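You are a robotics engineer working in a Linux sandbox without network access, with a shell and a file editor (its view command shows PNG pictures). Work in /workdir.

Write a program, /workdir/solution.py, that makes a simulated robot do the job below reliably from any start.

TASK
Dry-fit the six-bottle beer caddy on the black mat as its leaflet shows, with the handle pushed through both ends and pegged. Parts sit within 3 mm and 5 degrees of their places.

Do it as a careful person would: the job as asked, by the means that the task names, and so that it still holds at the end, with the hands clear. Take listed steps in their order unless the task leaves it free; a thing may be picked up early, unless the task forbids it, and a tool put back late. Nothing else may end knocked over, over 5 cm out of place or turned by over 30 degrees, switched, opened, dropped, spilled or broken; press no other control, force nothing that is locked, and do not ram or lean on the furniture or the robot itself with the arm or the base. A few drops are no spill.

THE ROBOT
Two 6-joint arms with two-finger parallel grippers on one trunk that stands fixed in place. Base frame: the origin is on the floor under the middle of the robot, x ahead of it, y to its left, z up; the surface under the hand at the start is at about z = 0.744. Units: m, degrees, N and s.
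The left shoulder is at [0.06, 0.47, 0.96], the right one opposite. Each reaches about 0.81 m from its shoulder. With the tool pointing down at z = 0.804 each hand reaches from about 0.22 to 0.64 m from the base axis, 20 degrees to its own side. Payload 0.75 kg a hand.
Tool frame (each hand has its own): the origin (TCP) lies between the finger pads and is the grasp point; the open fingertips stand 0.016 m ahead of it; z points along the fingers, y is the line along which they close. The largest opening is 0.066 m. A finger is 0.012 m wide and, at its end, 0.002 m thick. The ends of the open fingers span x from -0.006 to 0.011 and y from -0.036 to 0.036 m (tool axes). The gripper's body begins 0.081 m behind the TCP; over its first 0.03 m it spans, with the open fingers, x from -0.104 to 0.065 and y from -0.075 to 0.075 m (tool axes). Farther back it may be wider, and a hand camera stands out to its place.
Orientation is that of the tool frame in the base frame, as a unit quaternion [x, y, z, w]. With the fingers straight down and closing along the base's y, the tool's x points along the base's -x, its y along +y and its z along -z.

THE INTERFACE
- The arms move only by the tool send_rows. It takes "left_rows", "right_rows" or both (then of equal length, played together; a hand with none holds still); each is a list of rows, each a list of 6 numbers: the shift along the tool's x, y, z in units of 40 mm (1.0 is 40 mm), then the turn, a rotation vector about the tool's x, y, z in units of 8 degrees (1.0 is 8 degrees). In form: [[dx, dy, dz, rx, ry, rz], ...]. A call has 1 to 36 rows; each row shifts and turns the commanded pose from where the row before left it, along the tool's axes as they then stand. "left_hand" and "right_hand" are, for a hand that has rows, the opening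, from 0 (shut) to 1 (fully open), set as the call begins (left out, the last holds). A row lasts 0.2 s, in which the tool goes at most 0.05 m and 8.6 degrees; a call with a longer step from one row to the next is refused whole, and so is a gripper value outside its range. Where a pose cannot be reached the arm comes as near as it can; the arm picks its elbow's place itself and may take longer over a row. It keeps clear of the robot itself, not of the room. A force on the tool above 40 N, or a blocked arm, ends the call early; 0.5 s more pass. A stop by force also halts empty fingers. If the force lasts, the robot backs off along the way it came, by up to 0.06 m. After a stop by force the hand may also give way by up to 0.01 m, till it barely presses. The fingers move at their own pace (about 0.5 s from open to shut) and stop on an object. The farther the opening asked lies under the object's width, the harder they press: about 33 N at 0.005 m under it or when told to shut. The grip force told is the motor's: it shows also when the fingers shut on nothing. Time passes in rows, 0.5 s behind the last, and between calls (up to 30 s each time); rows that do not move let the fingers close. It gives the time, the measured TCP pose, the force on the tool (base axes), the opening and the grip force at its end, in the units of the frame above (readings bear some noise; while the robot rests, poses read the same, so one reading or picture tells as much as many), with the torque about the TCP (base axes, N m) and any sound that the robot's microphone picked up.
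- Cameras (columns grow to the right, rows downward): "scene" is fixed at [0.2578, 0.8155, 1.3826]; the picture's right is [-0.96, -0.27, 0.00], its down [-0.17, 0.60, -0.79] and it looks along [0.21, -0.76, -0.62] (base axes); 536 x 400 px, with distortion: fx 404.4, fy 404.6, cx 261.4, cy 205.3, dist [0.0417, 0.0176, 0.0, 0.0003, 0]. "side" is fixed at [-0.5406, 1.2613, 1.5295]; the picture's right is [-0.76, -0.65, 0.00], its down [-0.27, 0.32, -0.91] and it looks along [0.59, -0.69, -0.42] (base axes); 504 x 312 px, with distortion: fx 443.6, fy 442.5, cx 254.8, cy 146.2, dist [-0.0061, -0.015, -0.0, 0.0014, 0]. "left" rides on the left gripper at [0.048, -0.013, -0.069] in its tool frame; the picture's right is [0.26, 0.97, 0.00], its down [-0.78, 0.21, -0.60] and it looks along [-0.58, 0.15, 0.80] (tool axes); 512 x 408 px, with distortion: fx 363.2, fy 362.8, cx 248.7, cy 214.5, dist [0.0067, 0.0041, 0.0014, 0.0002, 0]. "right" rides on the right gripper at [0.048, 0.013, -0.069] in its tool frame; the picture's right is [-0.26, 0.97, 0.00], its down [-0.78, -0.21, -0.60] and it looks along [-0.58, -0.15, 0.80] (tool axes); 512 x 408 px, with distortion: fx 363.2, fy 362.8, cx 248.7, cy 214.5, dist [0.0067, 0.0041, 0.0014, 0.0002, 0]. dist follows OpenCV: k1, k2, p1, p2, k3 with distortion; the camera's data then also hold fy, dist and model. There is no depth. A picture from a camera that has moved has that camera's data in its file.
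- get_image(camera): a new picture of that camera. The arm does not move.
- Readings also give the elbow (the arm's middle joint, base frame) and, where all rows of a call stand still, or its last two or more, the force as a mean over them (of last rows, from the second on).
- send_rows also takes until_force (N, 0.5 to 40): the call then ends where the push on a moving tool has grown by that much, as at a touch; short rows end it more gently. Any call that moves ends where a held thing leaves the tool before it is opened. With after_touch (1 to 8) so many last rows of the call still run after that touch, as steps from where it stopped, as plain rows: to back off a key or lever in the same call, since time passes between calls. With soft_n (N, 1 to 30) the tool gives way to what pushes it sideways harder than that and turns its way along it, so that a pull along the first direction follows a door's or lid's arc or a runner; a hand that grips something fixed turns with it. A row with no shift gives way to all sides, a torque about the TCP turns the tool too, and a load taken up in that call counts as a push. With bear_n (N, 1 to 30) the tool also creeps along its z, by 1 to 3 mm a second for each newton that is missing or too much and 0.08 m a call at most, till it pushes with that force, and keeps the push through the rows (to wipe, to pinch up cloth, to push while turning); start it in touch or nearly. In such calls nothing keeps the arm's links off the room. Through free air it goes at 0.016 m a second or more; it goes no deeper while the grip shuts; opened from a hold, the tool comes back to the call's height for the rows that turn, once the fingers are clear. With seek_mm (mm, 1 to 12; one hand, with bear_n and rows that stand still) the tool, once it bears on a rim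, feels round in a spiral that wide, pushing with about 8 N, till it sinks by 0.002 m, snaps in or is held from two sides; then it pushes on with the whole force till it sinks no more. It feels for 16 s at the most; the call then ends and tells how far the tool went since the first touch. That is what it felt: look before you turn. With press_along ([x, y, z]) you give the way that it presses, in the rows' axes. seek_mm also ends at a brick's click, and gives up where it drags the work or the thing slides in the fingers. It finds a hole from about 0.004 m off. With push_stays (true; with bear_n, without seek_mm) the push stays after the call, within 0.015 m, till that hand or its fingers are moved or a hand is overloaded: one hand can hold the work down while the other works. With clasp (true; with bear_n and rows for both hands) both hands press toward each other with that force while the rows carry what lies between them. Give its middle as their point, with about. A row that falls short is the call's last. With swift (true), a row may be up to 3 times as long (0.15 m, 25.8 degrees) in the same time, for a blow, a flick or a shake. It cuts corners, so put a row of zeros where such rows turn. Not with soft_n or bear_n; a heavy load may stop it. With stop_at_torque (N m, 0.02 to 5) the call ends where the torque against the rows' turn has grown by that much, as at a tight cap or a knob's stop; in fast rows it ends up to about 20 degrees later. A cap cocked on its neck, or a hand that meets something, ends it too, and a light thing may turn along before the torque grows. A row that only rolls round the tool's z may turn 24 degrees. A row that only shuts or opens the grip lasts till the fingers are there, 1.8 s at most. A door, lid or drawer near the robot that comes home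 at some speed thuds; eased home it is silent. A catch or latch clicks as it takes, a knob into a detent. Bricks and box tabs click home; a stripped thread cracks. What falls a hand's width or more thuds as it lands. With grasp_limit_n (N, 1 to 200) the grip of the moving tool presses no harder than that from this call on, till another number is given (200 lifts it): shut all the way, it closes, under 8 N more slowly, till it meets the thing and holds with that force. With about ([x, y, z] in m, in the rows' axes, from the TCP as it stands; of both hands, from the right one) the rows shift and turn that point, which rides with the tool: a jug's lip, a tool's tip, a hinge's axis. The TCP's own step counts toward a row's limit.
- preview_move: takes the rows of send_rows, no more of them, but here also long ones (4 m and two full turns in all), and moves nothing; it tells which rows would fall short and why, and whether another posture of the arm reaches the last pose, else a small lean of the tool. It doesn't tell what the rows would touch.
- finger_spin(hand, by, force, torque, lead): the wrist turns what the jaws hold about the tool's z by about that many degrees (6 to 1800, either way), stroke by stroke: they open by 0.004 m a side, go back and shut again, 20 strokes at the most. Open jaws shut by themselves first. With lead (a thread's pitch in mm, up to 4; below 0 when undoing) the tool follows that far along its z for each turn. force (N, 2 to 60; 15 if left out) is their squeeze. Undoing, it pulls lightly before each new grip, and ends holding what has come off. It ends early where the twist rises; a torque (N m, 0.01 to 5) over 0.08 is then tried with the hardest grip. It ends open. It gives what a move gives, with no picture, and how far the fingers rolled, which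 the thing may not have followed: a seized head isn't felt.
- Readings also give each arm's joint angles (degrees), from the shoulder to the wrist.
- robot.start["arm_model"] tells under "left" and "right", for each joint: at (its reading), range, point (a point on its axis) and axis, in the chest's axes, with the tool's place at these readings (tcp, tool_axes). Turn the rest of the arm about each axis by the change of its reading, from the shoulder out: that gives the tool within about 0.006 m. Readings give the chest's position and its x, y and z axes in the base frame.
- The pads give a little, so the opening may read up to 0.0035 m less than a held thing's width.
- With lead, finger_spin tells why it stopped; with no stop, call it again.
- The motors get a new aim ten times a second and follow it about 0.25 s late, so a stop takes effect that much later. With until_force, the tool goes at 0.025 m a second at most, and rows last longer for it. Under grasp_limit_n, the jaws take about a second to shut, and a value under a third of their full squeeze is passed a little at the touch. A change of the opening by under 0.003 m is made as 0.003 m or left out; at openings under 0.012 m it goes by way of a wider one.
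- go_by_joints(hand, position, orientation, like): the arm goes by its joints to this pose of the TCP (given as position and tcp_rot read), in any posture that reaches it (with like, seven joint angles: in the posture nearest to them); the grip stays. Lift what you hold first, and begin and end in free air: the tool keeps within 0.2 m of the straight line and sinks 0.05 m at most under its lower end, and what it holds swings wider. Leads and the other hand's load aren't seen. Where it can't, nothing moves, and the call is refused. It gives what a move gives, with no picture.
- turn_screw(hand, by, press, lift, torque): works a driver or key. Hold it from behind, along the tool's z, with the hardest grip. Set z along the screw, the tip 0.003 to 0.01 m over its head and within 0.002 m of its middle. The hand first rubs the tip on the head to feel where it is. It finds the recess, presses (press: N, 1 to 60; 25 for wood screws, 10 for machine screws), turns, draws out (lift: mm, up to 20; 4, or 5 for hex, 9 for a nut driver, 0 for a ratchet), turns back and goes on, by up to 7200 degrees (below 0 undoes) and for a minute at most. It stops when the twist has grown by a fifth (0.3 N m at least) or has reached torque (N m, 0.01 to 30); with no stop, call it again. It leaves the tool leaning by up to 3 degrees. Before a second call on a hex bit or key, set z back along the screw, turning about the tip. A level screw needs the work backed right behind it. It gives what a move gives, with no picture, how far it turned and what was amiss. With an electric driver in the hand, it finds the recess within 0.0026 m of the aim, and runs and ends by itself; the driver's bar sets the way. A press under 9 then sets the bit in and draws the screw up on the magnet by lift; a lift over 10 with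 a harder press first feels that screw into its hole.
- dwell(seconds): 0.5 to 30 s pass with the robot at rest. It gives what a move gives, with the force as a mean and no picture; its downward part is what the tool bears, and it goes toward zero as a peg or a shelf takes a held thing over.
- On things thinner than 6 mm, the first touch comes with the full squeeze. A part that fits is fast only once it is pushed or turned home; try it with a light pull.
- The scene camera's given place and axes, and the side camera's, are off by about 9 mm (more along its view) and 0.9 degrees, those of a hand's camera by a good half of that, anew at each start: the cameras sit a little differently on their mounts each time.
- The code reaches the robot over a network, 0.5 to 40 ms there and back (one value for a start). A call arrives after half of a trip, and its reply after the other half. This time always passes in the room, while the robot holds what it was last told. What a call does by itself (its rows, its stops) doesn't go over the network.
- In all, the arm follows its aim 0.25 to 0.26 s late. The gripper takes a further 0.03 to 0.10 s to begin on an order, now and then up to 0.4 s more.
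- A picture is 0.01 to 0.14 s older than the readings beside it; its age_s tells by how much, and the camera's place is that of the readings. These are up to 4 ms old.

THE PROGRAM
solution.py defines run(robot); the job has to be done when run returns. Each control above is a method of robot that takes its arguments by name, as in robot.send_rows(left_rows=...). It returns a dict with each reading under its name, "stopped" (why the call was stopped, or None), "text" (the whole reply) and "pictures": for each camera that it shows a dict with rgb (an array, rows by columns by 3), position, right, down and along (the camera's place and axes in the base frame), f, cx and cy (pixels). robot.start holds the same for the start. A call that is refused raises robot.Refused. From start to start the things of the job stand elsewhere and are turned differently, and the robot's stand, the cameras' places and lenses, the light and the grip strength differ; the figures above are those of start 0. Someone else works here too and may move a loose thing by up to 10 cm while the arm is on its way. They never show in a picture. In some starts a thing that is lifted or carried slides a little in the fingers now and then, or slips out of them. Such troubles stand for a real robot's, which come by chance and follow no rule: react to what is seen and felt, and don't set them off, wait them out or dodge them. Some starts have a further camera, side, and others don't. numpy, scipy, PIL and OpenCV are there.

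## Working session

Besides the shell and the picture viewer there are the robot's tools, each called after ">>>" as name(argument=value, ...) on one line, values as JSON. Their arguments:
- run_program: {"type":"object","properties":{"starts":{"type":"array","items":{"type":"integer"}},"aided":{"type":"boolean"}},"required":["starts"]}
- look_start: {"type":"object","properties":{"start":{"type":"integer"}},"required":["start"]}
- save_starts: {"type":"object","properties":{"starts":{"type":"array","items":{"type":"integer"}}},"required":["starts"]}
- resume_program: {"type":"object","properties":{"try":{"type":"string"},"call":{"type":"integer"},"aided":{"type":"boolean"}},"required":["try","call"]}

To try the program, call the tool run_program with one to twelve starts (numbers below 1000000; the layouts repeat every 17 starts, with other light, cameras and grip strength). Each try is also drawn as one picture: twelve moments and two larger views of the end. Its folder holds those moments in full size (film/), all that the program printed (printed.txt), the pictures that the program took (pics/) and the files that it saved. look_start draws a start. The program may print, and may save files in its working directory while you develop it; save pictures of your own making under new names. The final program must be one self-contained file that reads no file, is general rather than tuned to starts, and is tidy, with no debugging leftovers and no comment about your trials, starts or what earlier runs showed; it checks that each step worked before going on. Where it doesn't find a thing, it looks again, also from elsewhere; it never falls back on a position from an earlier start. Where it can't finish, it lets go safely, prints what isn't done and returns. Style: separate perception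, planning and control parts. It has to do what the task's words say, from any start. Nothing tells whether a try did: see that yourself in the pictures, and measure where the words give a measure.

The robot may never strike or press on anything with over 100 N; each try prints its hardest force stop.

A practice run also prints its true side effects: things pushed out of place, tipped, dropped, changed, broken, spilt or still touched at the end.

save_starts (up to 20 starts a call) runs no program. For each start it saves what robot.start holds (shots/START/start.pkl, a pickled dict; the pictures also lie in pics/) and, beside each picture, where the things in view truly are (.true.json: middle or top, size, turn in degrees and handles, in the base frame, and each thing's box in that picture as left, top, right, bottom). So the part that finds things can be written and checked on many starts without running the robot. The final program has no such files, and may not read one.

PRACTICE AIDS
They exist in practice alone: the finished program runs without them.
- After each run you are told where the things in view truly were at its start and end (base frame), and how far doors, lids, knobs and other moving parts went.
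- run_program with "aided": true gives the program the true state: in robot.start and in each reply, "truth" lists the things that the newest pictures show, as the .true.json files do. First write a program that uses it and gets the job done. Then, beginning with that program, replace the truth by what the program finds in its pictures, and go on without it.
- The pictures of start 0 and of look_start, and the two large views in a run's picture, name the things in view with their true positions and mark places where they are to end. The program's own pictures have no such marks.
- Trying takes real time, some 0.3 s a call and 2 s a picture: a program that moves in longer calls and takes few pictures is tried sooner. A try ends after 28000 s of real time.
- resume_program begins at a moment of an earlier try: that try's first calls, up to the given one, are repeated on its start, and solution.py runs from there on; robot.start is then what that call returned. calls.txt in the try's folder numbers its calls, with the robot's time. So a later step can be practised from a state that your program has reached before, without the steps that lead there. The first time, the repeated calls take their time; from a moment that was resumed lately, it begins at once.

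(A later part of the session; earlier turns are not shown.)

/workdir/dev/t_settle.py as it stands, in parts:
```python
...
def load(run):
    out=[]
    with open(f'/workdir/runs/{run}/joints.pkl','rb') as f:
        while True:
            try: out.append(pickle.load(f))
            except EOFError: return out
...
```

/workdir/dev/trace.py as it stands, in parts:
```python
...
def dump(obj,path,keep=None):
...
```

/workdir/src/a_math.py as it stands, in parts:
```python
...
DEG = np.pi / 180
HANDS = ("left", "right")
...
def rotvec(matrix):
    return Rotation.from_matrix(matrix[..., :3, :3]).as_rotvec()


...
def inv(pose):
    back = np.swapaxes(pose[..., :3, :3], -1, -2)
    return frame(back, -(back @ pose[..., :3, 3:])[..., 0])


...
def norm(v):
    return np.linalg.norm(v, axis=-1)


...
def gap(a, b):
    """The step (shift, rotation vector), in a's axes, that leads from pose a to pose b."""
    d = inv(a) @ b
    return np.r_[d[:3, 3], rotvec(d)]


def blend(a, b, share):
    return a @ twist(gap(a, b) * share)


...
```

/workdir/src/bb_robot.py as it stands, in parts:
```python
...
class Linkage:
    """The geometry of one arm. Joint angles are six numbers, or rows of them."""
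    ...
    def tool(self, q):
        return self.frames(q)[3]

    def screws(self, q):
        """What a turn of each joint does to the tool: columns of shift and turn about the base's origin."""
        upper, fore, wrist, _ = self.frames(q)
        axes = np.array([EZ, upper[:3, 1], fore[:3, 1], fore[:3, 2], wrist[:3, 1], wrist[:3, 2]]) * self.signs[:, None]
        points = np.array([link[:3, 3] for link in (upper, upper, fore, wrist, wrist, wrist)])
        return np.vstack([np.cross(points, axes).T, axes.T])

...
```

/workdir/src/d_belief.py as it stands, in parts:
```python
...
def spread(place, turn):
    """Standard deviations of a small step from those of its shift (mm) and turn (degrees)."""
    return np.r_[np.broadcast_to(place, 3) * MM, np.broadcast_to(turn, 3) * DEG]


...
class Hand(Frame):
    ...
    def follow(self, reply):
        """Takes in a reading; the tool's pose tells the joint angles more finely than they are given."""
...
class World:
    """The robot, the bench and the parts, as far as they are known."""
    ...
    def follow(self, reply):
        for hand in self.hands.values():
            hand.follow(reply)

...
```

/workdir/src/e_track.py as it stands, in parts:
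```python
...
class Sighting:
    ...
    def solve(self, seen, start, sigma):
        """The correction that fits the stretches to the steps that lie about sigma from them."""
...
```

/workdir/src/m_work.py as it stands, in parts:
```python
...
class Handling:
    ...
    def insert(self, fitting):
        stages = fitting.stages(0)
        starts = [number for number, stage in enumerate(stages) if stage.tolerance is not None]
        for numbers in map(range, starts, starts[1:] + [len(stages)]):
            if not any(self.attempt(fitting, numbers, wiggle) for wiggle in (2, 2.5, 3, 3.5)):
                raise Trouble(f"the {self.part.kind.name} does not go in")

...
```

```bash
cd /workdir && cat src/f_find.py
```

```text
# ---------------------------------------------------------------- perception: finding what is not where it was

class Marks:
    """Points spread evenly along the edges of a solid."""

    def __init__(self, edges, soft, count):
        lengths = norm(edges[:, 1] - edges[:, 0])
        ends = np.cumsum(lengths)
        at = (np.arange(count) + 0.5) * ends[-1] / count
        row = np.searchsorted(ends, at)
        along = unit(edges[row, 1] - edges[row, 0])
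        self.point, self.step = edges[row, 1] - along * (ends[row] - at)[:, None], along * ends[-1] / count
        self.faces, self.soft = edges[row, 2:], soft[row]
        self.inner = self.point - 2.5 * MM * self.faces.sum(1)

    def shown(self, eyes):
        """For each place of an eye, the marks that are turned toward it."""
        first, second = (eyes @ face.T > np.sum(face * self.point, 1) for face in self.faces.transpose(1, 0, 2))
        return np.where(self.soft, first != second, first | second)


class Clue:
    """What one picture shows besides the things that are known."""

    CELL, FAR = 4, 5.0

    def __init__(self, picture, eye, screens, bodies=(), table=None):
        """screens: boxes in whose outline nothing can be told; table: the pose of the table, if it is known."""
        self.picture, self.eye = picture, eye
        cells = np.dstack(np.meshgrid(*[np.arange(0, n, self.CELL) + self.CELL / 2 for n in picture.size]))
        ends = apply(eye, picture.rays(cells).reshape(-1, 3) * self.FAR)

        def depth(sets):
            shares = np.min([np.ones(len(ends)), *[boxes.entry(eye[:3, 3], ends) for boxes in sets]], 0)
            fine = np.kron(shares.reshape(cells.shape[:2]), np.ones((self.CELL, self.CELL)))
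            return fine[:picture.size[1], :picture.size[0]].astype(np.float32) * self.FAR

        solids = [(body.shape, body.pose) for body in bodies] + ([] if table is None else [(TABLE_TOP, table)])
        screened = depth([screens])
        self.depth = np.minimum(screened, depth([shape.boxes.at(pose) for shape, pose in solids]))
        unknown = ((screened > self.depth) | (screened == self.FAR)).astype(np.uint8)
        if solids:
            known = Stretches(picture, eye, solids, range(len(solids)), screens, margin=-5)
            halves = known.normal[:, ::-1] * [0.5, -0.5] * known.length[:, None]
            cv2.polylines(unknown, np.round(np.stack([known.pixel - halves, known.pixel + halves], 1)).astype(np.int32), False, 0, 3)
        self.edges, self.unknown = Edges(picture.edges.strength * unknown, picture.edges.angle), unknown > 0
        painted = depth([body.boxes.grown(2 * MM) for body in bodies if body.kind and body.kind.red])
        self.red = np.where((painted <= self.depth) & (painted < self.FAR), np.minimum(picture.redness, 0), picture.redness)

    def pixels(self, points):
        """The pixels of points in the camera's axes, their indices, and whether the points are in sight."""
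        pixels = self.picture.project(points)
        u, v = np.moveaxis(np.clip(pixels + 0.5, 0, self.picture.size - 1).astype(np.int32), -1, 0)
        clear = (points[..., 2] > 0.03) & (points[..., 2] < self.depth[v, u] * 1.02 + 4 * MM)
        return pixels, (v, u), clear & self.picture.inside(pixels)

    def score(self, marks, poses, blur, red=None):
        return np.concatenate([self.weigh(marks, some, blur, red)[0] for some in np.array_split(poses, len(poses) // 500 + 1)])

    def weigh(self, marks, poses, blur, red):
        """For each pose of a solid: how much edge (pixels) speaks for it, less what speaks against it, and how much is in sight."""
        to_camera = inv(self.eye) @ poses
        turns, places = to_camera[:, :3, :3].transpose(0, 2, 1), to_camera[:, None, :3, 3]
        shown = marks.shown(inv(to_camera)[:, :3, 3])
        points = (marks.point @ turns + places)[shown]
        pixels, index, clear = self.pixels(points)
        clear &= self.unknown[index]
        shown[shown], points, pixels = clear, points[clear], pixels[clear]
        steps = (marks.step @ turns)[shown]
        steps = (steps[:, :2] - points[:, :2] * steps[:, 2:] / points[:, 2:]) / points[:, 2:] * self.picture.focal
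        values = self.edges.near(pixels, self.edges.layers(steps[:, ::-1] * [1, -1]), blur) - 0.2
        if red is not None:
            colour = self.red[self.pixels((marks.inner @ turns + places)[shown])[1]]
            values += 0.5 * colour if red else -0.5 * np.maximum(colour, 0)
        return [np.bincount(np.nonzero(shown)[0], weights * norm(steps), len(poses)) for weights in (values, 1)]

    def guesses(self, marks, turns, red, rng):
        """Poses, with these turns up to a heading, that lay some mark on some edge and rest about on what lies behind."""
        weights = self.edges.strength ** 2 * (self.depth < self.FAR)
        if red:
            weights = weights * np.maximum(cv2.dilate(self.red, np.ones((5, 5))), 0.002)
        count = len(turns)
        v, u = np.divmod(np.searchsorted(np.cumsum(weights, dtype=float), rng.random(count) * weights.sum(dtype=float) * 0.9999), weights.shape[1])
        along = np.c_[-np.sin(self.edges.angle[v, u]), np.cos(self.edges.angle[v, u])]
        ray, beside = (self.picture.rays(np.c_[u, v] + step) @ self.eye[:3, :3].T for step in (0.0, along))
        plane, mark = np.cross(ray, beside), rng.integers(len(marks.point), size=count)
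        point, step = (np.einsum("nij,nj->ni", turns, column[mark]) for column in (marks.point, marks.step))
        a, b = np.sum(plane[:, :2] * step[:, :2], 1), plane[:, 1] * step[:, 0] - plane[:, 0] * step[:, 1]
        either = np.arccos(np.clip(-plane[:, 2] * step[:, 2] / np.maximum(np.hypot(a, b), 1e-15), -1, 1))
        swing = rz(np.where(np.hypot(a, b) > 1e-12, np.arctan2(b, a) + either * rng.choice([-1, 1], count), rng.uniform(0, 7, count)))
        rise = point[:, 2] - (turns[:, 2] @ marks.point.T).min(1) + rng.normal(0, 12 * MM, count) * (rng.random(count) < 0.4)
        places = self.eye[:3, 3] + ray * (self.depth[v, u] - rise / np.maximum(-ray[:, 2], 0.2))[:, None]
        return frame(swing @ turns, places - np.einsum("nij,nj->ni", swing, point))


class Finder:
    """Searches pictures for a part, in whatever pose it lies."""

    def __init__(self, world, sightings, refuted=()):
        """refuted: places at which the part has been looked for in vain."""
        self.world, self.rng = world, np.random.default_rng()
        bodies, bench = [body for body in world.present() if not isinstance(body.parent, Hand)], world.bench.pose
        self.ground = Boxes.join([TABLE.at(bench), *[body.boxes for body in bodies]])
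        self.clues = [Clue(each.picture, bench @ each.eye, Boxes.join([each.screens, SURROUNDINGS]).at(bench), bodies, bench)
                      for each in sightings]
        self.close = [clue for clue, each in zip(self.clues, sightings) if each.name in HANDS]
        self.refuted = refuted

    def turns(self, part, count):
        """Turns in which the part may have come to rest: as it was, on one of its sides, or leaning."""
        size = part.shape.high - part.shape.low
        sides = np.array([ry(-90 * DEG), ry(90 * DEG), rx(90 * DEG), rx(-90 * DEG), np.eye(3), rx(np.pi), part.pose[:3, :3]])
        odds = np.r_[np.repeat(1 / size, 2), np.sum(1 / size)]
        leans = self.rng.normal(0, 20 * DEG, (count, 3)) * (self.rng.random((count, 3)) < 0.25)
        return sides[self.rng.choice(7, count, p=odds / odds.sum())] @ Rotation.from_rotvec(leans).as_matrix()

    def score(self, part, marks, poses, blur):
        """What the pictures say for each pose; less if the part would float or stick in something."""
        score = sum(clue.score(marks, poses, blur, part.kind.red) for clue in self.clues)
        for place in self.refuted:
            score[norm(poses[:, :3, 3] - place) < 0.3 * part.shape.radius + 10 * MM] = 0
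        rows, boxes = score > 0, part.shape.boxes
        core = [np.argmax(np.prod(boxes.halves, 1))]
        floating = np.maximum(boxes.at(poses[rows]).clearance(self.ground, 30 * MM), 0)
        sunk = Boxes(boxes.poses[core], boxes.halves[core]).at(poses[rows]).clearance(self.ground, 0)
        score[rows] /= 1 + (floating / (12 * MM)) ** 2 + (sunk / (8 * MM)) ** 2
        return score

    def witnesses(self, part, pose):
        """The places of the hand cameras that have seen a part plainly at a pose, and how many have seen that it is not there."""
        marks, enough = Marks(part.shape.edges, part.shape.soft, 300), 400 * part.shape.radius + 25
        weighed = [(clue, *np.ravel(clue.weigh(marks, pose[None], 2.5, part.kind.red))) for clue in self.close]
        return ([clue.eye[:3, 3] for clue, score, amount in weighed if score > max(0.22 * amount * part.shape.plainness, enough)],
                sum(score < -max(0.1 * amount, enough / 2) for _, score, amount in weighed))

    def best(self, part):
        """The pose for which the pictures speak most, and by how much (pixels of edge)."""
        shape, rng = part.shape, self.rng
        marks, poses = Marks(shape.edges, shape.soft, 130), []
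        for clue in self.clues:
            guesses = clue.guesses(marks, self.turns(part, 5000), part.kind.red, rng)
            poses.append(guesses[np.argsort(-clue.score(marks, guesses, 4, part.kind.red))[:150]])
        poses = np.concatenate([*poses, part.pose[None]])
        scores = self.score(part, marks, poses, 4)
        size = shape.high - shape.low
        stride = np.r_[4 * MM + 0.06 * size, 12 * MM / np.sqrt(np.sum(size ** 2) - size ** 2)]
        for kept, blur, share in ((100, 4, 1), (70, 4, 1), (50, 4, 0.7), (30, 2.5, 0.6), (20, 2.5, 0.5), (12, 2.5, 0.3),
                                  (8, 1.5, 0.3), (6, 1.5, 0.2), (4, 1.5, 0.15), (3, 1.5, 0.1)):
            poses = poses[np.argsort(-scores)[:kept]]
            steps = rng.normal(size=(len(poses), 900 // kept, 6)) * stride * share
            steps *= (rng.random(steps.shape) < 0.45) * (np.arange(steps.shape[1]) > 0)[:, None]
            turns = Rotation.from_rotvec(steps[..., 3:].reshape(-1, 3)).as_matrix().reshape(*steps.shape[:2], 3, 3)
            heirs = poses[:, None] @ frame(turns, steps[..., :3] + shape.middle - turns @ shape.middle)
            scores = self.score(part, marks, heirs.reshape(-1, 4, 4), blur).reshape(len(poses), -1)
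            poses, scores = heirs[np.arange(len(poses)), np.argmax(scores, 1)], scores.max(1)
        return poses[np.argmax(scores)], scores.max()


def bench_guesses(world):
    """For each camera, the pose of the bench that fits its picture best."""
    solids = [(shape, np.eye(4)) for shape in (*RACKS, MAT)] + [(kind.shape, pose) for kind, pose, _ in RACKED]
    edges = np.vstack([shape.edges @ pose[:3, :3].T + np.outer([1, 1, 0, 0], pose[:3, 3]) for shape, pose in solids])
    soft, rng = np.concatenate([shape.soft for shape, _ in solids]), np.random.default_rng(0)
    marks, arms = Marks(edges, soft, 500), Boxes.join([hand.boxes() for hand in world.hands.values()])
    for name, picture in sorted(world.pictures.items(), key=lambda item: item[0] in HANDS):
        clue = Clue(picture, world.cameras[name].pose, arms)
        steps = rng.uniform([0.4, -0.3, -25 * DEG], [0.7, 0.3, 25 * DEG], (12000, 3))
        for blur, jitter in ((5, 12), (4, 6), (2.5, 3), (1.5, 1)):
            poses = frame(rz(steps[:, 2]), np.c_[steps[:, :2], np.full(len(steps), TABLE_HEIGHT)])
            order = np.argsort(-clue.score(marks, poses, blur))[:60]
            steps = np.repeat(steps[order], 20, 0) + rng.normal(size=(1200, 3)) * jitter * [MM, MM, 0.25 * DEG]
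        yield poses[order[0]]


def first_sight(start):
    """The world as the first pictures show it, and the sightings of it."""
    tried = []
    for bench in bench_guesses(World(start)):
        world = World(start)
        world.furnish(bench)
        sightings = [Sighting(world, name, world.pictures[name]) for name in sorted(world.pictures, key=HANDS.__contains__)]
        for sighting in sightings:
            if sighting.name in HANDS:
                sighting.lay([world.hands[sighting.name]])
            sighting.absorb()
        for sighting in sightings:
            sighting.assess()
        support = min(sighting.total(world.present()).support[0] for sighting in sightings if sighting.name in HANDS)
        tried.append((support, world, sightings))
        if support > 0.4:
            break
    return max(tried, key=lambda each: each[0])
```

```bash
cd /workdir && ls runs/024_start52; sed -n 486,497p runs/024_start52/calls.txt | cut -c1-420; cat dev/t_settle.py; cat src/bb_robot.py | sed -n 1,70p
```

```text
calls.txt
ck
film
film.png
joints.pkl
log.txt
ov
pics
printed.txt
solution.py
st
486 898.0 s get_image
487 899.6 s send_rows
488 900.5 s send_rows
489 901.4 s send_rows
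490 902.4 s send_rows
491 902.4 s get_image
492 904.0 s send_rows
493 905.0 s send_rows
494 905.9 s send_rows
495 906.8 s send_rows
496 908.1 s send_rows
497 908.2 s get_image
exec(open('/workdir/dev/lib.py').read())
np.set_printoptions(precision=2,suppress=True,linewidth=200,floatmode='fixed',sign=' ')
def load(run):
    out=[]
    with open(f'/workdir/runs/{run}/joints.pkl','rb') as f:
        while True:
            try: out.append(pickle.load(f))
            except EOFError: return out
if __name__=='__main__':
    J=load(sys.argv[1]);a,b=int(sys.argv[2]),int(sys.argv[3]);last={}
    for n,name,aims,read,way,terms,clock,F,free in J:
        if a<=n<=b and name in last:
            c0,r0=last[name]
            print(n,name[0],len(aims),'dcmd',(aims[-1]-c0)/DEG,'dread',(read-r0)/DEG,'lead',(aims[-1]-read)/DEG,''.join('+' if w>0 else '-' for w in way))
        last[name]=(aims[-1],read)


# ---------------------------------------------------------------- the robot

FULL_OPEN, EMPTY = 66 * MM, 1.2 * MM
PAD = np.array([3.5, 0, 11]) * MM  # the middle of the patch with which the fingers hold, in the tool's axes
FINGER_ROOTS = {side: Boxes.spanning((-30, 28, *sorted([side * 4, side * 27]), -72, -36)) for side in (1, -1)}


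def finger_shape(side):
    """One finger, with the inner edge of its tip at y = 0."""
    def flanks(z):
        return -1.3 - 0.38 * (16 - z), 8.55 + 0.185 * (16 - z)

    def faces(x, z):
        return side * 0.1085 * (16 - z), side * (1.15 + 0.438 * (16 - z) + 0.18 * (x - 3.2))

    def section(x0, x1, z):
        return [(x, faces(x, z)[k], z) for x, k in ((x0, 0), (x1, 0), (x1, 1), (x0, 1))]

    apex, root = -1.6, -36
    (a0, b0), (a1, b1), (a2, b2) = flanks(16), flanks(apex), flanks(root)
    levels = [16, 11, 5, -3, -17, root]
    slices = [(*flanks(z0), *sorted([faces(0, z1)[0], faces(flanks(z0)[1], z0)[1]]), z0, z1)
              for z1, z0 in zip(levels, levels[1:])]
    shape = Shape([Taper(section(a0, b0, 16), section(a1, b1, apex)),
                   Taper(section(a1, 2, apex), section(a2, a2 + 2 - a1, root)),
                   Taper(section(2, b1, apex), section(b2 + 2 - b1, b2, root))],
                  boxes=Boxes.join([Boxes.spanning(*slices), FINGER_ROOTS[side]]))
    z = shape.edges[:, :2, 2]
    outer = (np.ptp(z, axis=1) > MM) | (z[:, 0] > 0.01)
    shape.edges, shape.soft = shape.edges[outer], shape.soft[outer]
    return shape


FINGERS = {side: finger_shape(side) for side in (1, -1)}


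class Linkage:
    """The geometry of one arm. Joint angles are six numbers, or rows of them."""

    UPPER, FOREARM, HAND = np.array([0.0595, 0, 0.3]), 0.3, 0.1997
    LIMITS = np.array([[-110, 110], [-95, 68], [20, 165], [-168, 168], [14, 121], [-168, 168]]) * DEG
    LINKS = [Boxes.spanning((-30, 30, -50, 50, -30, 310), (0, 85, -55, 55, 270, 330)),
             Boxes.spanning((-30, 30, -50, 50, -25, 90), (-30, 30, -32, 32, 90, 200), (-30, 30, -42, 42, 200, 320)),
             Boxes.spanning((-30, 55, -36, 36, -20, 45))]

    def __init__(self, name):
        side = 1 if name == "left" else -1
        self.shoulder = np.array([0.06, 0.47 * side, 0.96])
        self.signs = np.array([-side, 1, 1, -side, 1, -side], float)
        self.palm = Boxes.spanning((-30, 30, -75, 75, -102, -72), (-27, 27, -36, 36, -160, -102),
                                   (25, 66, *sorted([-side * 1, -side * 25]), -95, -67),
                                   (-105, -57, -23, 23, -137, -81), (-60, -25, -20, 20, -150, -100))

    def frames(self, q):
        """The poses of the upper arm, the forearm, the wrist and the tool."""
        q = np.moveaxis(q * self.signs, -1, 0)
        upper = rz(q[0]) @ ry(q[1])
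        elbow = self.shoulder + upper @ self.UPPER
        fore = upper @ ry(q[2])
        middle = elbow + fore[..., 2] * self.FOREARM
        wrist = fore @ rz(q[3]) @ ry(q[4])
        return (frame(upper, self.shoulder), frame(fore, elbow), frame(wrist, middle),
                frame(wrist @ rz(q[5]), middle + wrist[..., 2] * self.HAND))

    def tool(self, q):
        return self.frames(q)[3]

    def screws(self, q):
```

```bash
cd /workdir && cat dev/lib.py | head -20; cat > dev/t_ik.py <<'EOF'
exec(open('/workdir/dev/t_settle.py').read().split("if __name__")[0])
rows=[]
for run in sys.argv[1:]:
    J=load(run);last={}
    for n,name,aims,read,way,terms,clock,F,free in J:
        if name in last and free:
            c0,r0=last[name];rows.append((name=='left',len(aims),*read/DEG,*(aims[-1]-read)/DEG,*(aims[-1]-c0)/DEG,*(read-r0)/DEG))
        last[name]=(aims[-1],read)
R=np.array(rows);small=(R[:,1]==2)&(np.abs(R[:,20:26]).max(1)<3)
for lo,hi in((20,40),(40,47),(47,55),(55,70),(70,100),(100,170)):
    m=small&(R[:,4]>lo)&(R[:,4]<=hi)
    if m.sum()>3: print(lo,hi,m.sum(),'sd of change of lead',(R[m,14:20]-R[m,20:26]).std(0))
m=small&(R[:,4]<55)
print(np.corrcoef((R[m,14:20]-R[m,20:26]).T))
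EOF
python3 dev/t_ik.py 024_start52 024_start44 023_start35 022_start35
```

```text
import time,sys,json,glob,pickle,os
for f in sorted(glob.glob('/workdir/src/*.py')): exec(compile(open(f).read(),f,'exec'))
np.set_printoptions(precision=3,suppress=True,linewidth=170)
def loaddata(f):
    f=f[:-4] if f.endswith('.png') else f
    d=json.load(open(f+'.json'));d['rgb']=cv2.imread(f+'.png')[...,::-1].copy();return d
def draw(pic,st,wt=None,s=1):
    im=cv2.resize(pic.rgb[...,::-1].astype(np.uint8),None,fx=s,fy=s,interpolation=cv2.INTER_CUBIC)
    for i in range(len(st.pixel)):
        t=st.normal[i,::-1]*[1,-1]*st.length[i]*0.3;c=(0,255,0) if wt is None or wt[i]>0.3 else (255,0,255)
        a,b=[tuple(np.round((((st.pixel[i]+k*t)+0.5)*s-0.5)*16).astype(int)) for k in(1,-1)]
        cv2.line(im,a,b,c,1,cv2.LINE_AA,4)
    return im
def wire(im,pic,cam,boxes,col=(0,255,255),s=1):
    C=np.array(np.meshgrid([-1,1],[-1,1],[-1,1],indexing='ij')).reshape(3,-1).T
    for T,h in zip(boxes.poses,boxes.halves):
        P=apply(T,C*h)
        for i in range(8):
            for b in (1,2,4):
                if i&b: continue
20 40 164 sd of change of lead [ 0.10  0.65  0.51  0.57  0.38  0.58]
40 47 149 sd of change of lead [ 0.10  0.61  0.48  0.21  0.31  0.23]
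47 55 136 sd of change of lead [ 0.10  0.49  0.36  0.22  0.29  0.27]
55 70 93 sd of change of lead [ 0.09  0.53  0.28  0.18  0.24  0.21]
70 100 154 sd of change of lead [ 0.11  0.54  0.24  0.28  0.27  0.24]
100 170 21 sd of change of lead [ 3.07  8.03  4.00  3.33  8.75  6.91]
[[ 1.00  0.01 -0.04 -0.03  0.00  0.04]
 [ 0.01  1.00 -0.39  0.10  0.30  0.04]
 [-0.04 -0.39  1.00 -0.09 -0.74 -0.10]
 [-0.03  0.10 -0.09  1.00  0.02 -0.80]
 [ 0.00  0.30 -0.74  0.02  1.00  0.17]
 [ 0.04  0.04 -0.10 -0.80  0.17  1.00]]
```

```bash
cd /workdir && cat > dev/t_ik2.py <<'EOF'
exec(open('/workdir/dev/t_settle.py').read().split("if __name__")[0])
import itertools
L={n:Linkage(n) for n in HANDS}
segs=[]
for run in sys.argv[1:]:
    J=load(run)
    for name in HANDS:
        H=[j for j in J if j[1]==name];k=1
        while k<len(H):
            if len(H[k][2])==2 and H[k][8] and H[k][3][2]<55*DEG and np.abs(H[k][3]-H[k-1][3]).max()<3*DEG and k>2:
                e=k
                while e+1<len(H) and len(H[e+1][2])==2 and H[e+1][8] and np.abs(H[e+1][3]-H[e][3]).max()<3*DEG: e+=1
                segs.append((name,H[k-2][2][-1],H[k-1:e+1]));k=e+1
            else: k+=1
print(len(segs))
def jac(l,q):
    T=l.tool(q);S=l.screws(q);return T,np.vstack([S[:3]+np.cross(S[3:].T,T[:3,3]).T,S[3:]])
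def ik(l,q,P,lam,w,tp,tr,N):
    for _ in range(N):
        T,Jm=jac(l,q);e=np.r_[P[:3,3]-T[:3,3],rotvec(P@inv(T))]
        if norm(e[:3])<tp and norm(e[3:])<tr: break
        W=np.r_[1,1,1,w,w,w];Jw=Jm*W[:,None];q=q+Jw.T@np.linalg.solve(Jw@Jw.T+lam**2*np.eye(6),W*e)
    return q
def loss(p,show=False):
    out=[]
    for name,q,calls in segs[:70]:
        l=L[name];prev=None;last=l.tool(q)
        for c in calls:
            aims=c[2]
            if prev is None and len(aims)>4: q=aims[-5];last=l.tool(q);aims=aims[-4:]
            for a in aims:
                P=l.tool(a)
                if p is None: q=a
                else:
                    for s in (0.5,1): q=ik(l,q,blend(last,P,s),*p)
                last=P
            if prev is not None: out.append(((q-prev[0])-(c[3]-prev[1]))/DEG)
            prev=(q,c[3])
    out=np.array(out);return np.abs(out).mean(0),len(out)
if __name__=='__main__':
    print('exact',loss(None))
    for lam,w,tp,N in itertools.product((0.01,0.03,0.06),(0.3,1),(0.0003,0.001,0.002),(20,)):
        print(lam,w,tp,N,loss((lam,w,tp,0.01,N))[0],flush=True)
EOF
time python3 dev/t_ik2.py 024_start52 024_start44
```

```text
59
exact (array([ 0.05,  0.25,  0.26,  0.16,  0.23,  0.19]), 259)
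0.01 0.3 0.0003 20 [ 0.05  0.25  0.26  0.16  0.23  0.18]
0.01 0.3 0.001 20 [ 0.05  0.25  0.26  0.16  0.22  0.18]
0.01 0.3 0.002 20 [ 0.05  0.25  0.26  0.16  0.22  0.19]
0.01 1 0.0003 20 [ 0.05  0.25  0.26  0.16  0.23  0.18]
0.01 1 0.001 20 [ 0.05  0.25  0.26  0.16  0.22  0.18]
0.01 1 0.002 20 [ 0.05  0.25  0.26  0.16  0.22  0.19]
0.03 0.3 0.0003 20 [ 0.05  0.24  0.23  0.16  0.21  0.18]
0.03 0.3 0.001 20 [ 0.05  0.24  0.23  0.15  0.21  0.18]
0.03 0.3 0.002 20 [ 0.05  0.24  0.23  0.15  0.20  0.18]
0.03 1 0.0003 20 [ 0.05  0.24  0.24  0.16  0.22  0.18]
0.03 1 0.001 20 [ 0.05  0.24  0.24  0.15  0.21  0.18]
0.03 1 0.002 20 [ 0.05  0.24  0.23  0.15  0.21  0.18]
0.06 0.3 0.0003 20 [ 0.05  0.25  0.22  0.15  0.20  0.17]
0.06 0.3 0.001 20 [ 0.05  0.24  0.23  0.14  0.20  0.18]
0.06 0.3 0.002 20 [ 0.05  0.25  0.24  0.15  0.20  0.18]
0.06 1 0.0003 20 [ 0.05  0.25  0.24  0.16  0.21  0.18]
0.06 1 0.001 20 [ 0.05  0.25  0.22  0.14  0.20  0.17]
0.06 1 0.002 20 [ 0.05  0.25  0.24  0.15  0.20  0.18]
real	0m11.980s
user	0m12.026s
sys	0m0.070s
```

```bash
cd /workdir && cat build.py && cat > dev/exp_ik.py <<'EOF'
import pickle
def run(robot):
    L=Linkage('left');out=[]
    st={}
    def rd(r,tag,q):
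        h=st['w'].hands['left'];h.follow(r);out.append((tag,q.copy(),h.parent.read.copy(),r['clock']))
    st['w']=World(robot.start)
    def gbj(q,tag):
        T=L.tool(q);r=robot.go_by_joints(hand='left',position=T[:3,3].tolist(),orientation=Rotation.from_matrix(T[:3,:3]).as_quat().tolist(),like=np.insert(q/DEG,2,0).tolist());st['T']=T;st['q']=q;rd(r,tag,q)
    def to(q,tag,extra=1):
        T=L.tool(q);r=robot.send_rows(left_rows=[(gap(st['T'],T)/spread(40,8)).tolist()]+[[0]*6]*extra);st['T']=T;st['q']=q;rd(r,tag,q)
    q0=np.array([43,52,38,12,78,28.])*DEG
    gbj(q0,'start')
    weak=np.array([0,0.5,-1,0,0.5,0])*DEG
    for k in range(3): to(st['q'],'zero')
    for k in range(12): to(st['q']+0.25*weak,'weak+')
    for k in range(3): to(st['q'],'zero')
    for k in range(16): to(st['q']-0.25*weak,'weak-')
    for k in range(2): to(st['q'],'zero')
    e=np.eye(6)*DEG
    for k in range(10): to(st['q']+0.1*e[4],'j5+')
    for k in range(10): to(st['q']-0.1*e[4],'j5-')
    for k in range(10): to(st['q']+0.1*e[5],'j6+')
    for s in (-1,1,-1,1): to(st['q']+s*1.5*e[1],'j2%+d'%s);to(st['q'],'zero')
    for s in (-1,1,-1,1): to(st['q']+s*1.0*e[2],'j3%+d'%s);to(st['q'],'zero')
    for k in range(10): gbj(st['q']+0.25*weak,'gweak+')
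    for k in range(6): gbj(st['q']+0.1*e[4],'gj5+')
    for k in range(6): gbj(st['q']-0.1*e[4],'gj5-')
    for s in (-1,1,-1,1): gbj(st['q']+s*1.5*e[1],'gj2%+d'%s)
    np.set_printoptions(precision=2,suppress=True,linewidth=200,floatmode='fixed',sign=' ')
    with open('exp.txt','w') as f:
        for tag,q,r,t in out: print('%-7s'%tag,(q-q0)/DEG,(r-q0)/DEG,'lead',(q-r)/DEG,'%.1f'%t,file=f)
    pickle.dump(out,open('exp.pkl','wb'))
EOF
python3 build.py dev/exp_ik.py
```

```text
# build.py [dev files...] -> solution.py
import sys,glob
src=''.join(open(f).read().rstrip('\n')+'\n' for f in sorted(glob.glob('src/*.py')))
if __name__=='__main__':
    for f in sys.argv[1:]: src+='\n\n'+open(f).read()
    open('solution.py','w').write(src);print(len(src.splitlines()),'lines')
3141 lines
```

>>> run_program(starts=[2], aided=true)

```text
start 2: the program ran to its end; ended at 96 s after 109 calls; force stops 0; side effects: none; picture: runs/025_start2/film.png
truly, at the start (base frame, m): caddy floor middle [0.552, -0.002, 0.751], turned -90.0 degrees; end panel middle [0.505, -0.332, 0.874], turned 0.0 degrees; pale slat middle [0.419, 0.395, 0.763], turned 0.0 degrees; red slat middle [0.419, 0.227, 0.763], turned 0.0 degrees; pale slat middle [0.419, 0.311, 0.763], turned 0.0 degrees; top rail middle [0.35, -0.002, 0.757], turned -90.0 degrees; short divider middle [0.505, -0.207, 0.781], turned 0.0 degrees; handle peg middle [0.466, 0.426, 0.766], turned 120.0 degrees; end panel middle [0.505, -0.395, 0.874], turned 0.0 degrees; pale slat middle [0.419, 0.353, 0.763], turned 0.0 degrees; red slat middle [0.419, 0.185, 0.763], turned 0.0 degrees; pale slat middle [0.419, 0.269, 0.763], turned 0.0 degrees; top rail middle [0.413, -0.002, 0.757], turned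 -88.0 degrees; short divider middle [0.505, -0.267, 0.781], turned 0.0 degrees; handle peg middle [0.676, 0.163, 0.766], turned -28.0 degrees; long divider middle [0.335, -0.292, 0.786], turned -90.0 degrees
truly, at the end (base frame, m): caddy floor middle [0.552, -0.002, 0.751], turned -90.0 degrees; end panel middle [0.505, -0.332, 0.874], turned 0.0 degrees; pale slat middle [0.419, 0.395, 0.763], turned 0.0 degrees; red slat middle [0.419, 0.227, 0.763], turned 0.0 degrees; pale slat middle [0.419, 0.311, 0.763], turned 0.0 degrees; top rail middle [0.35, -0.002, 0.757], turned -90.0 degrees; short divider middle [0.505, -0.207, 0.781], turned 0.0 degrees; handle peg middle [0.466, 0.426, 0.766], turned 120.0 degrees; end panel middle [0.505, -0.395, 0.874], turned 0.0 degrees; pale slat middle [0.419, 0.353, 0.763], turned 0.0 degrees; red slat middle [0.419, 0.185, 0.763], turned 0.0 degrees; pale slat middle [0.419, 0.269, 0.763], turned 0.0 degrees; top rail middle [0.413, -0.002, 0.757], turned -88.0 degrees; short divider middle [0.505, -0.267, 0.781], turned 0.0 degrees; handle peg middle [0.676, 0.163, 0.766], turned -28.0 degrees; long divider middle [0.335, -0.292, 0.786], turned -90.0 degrees
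```

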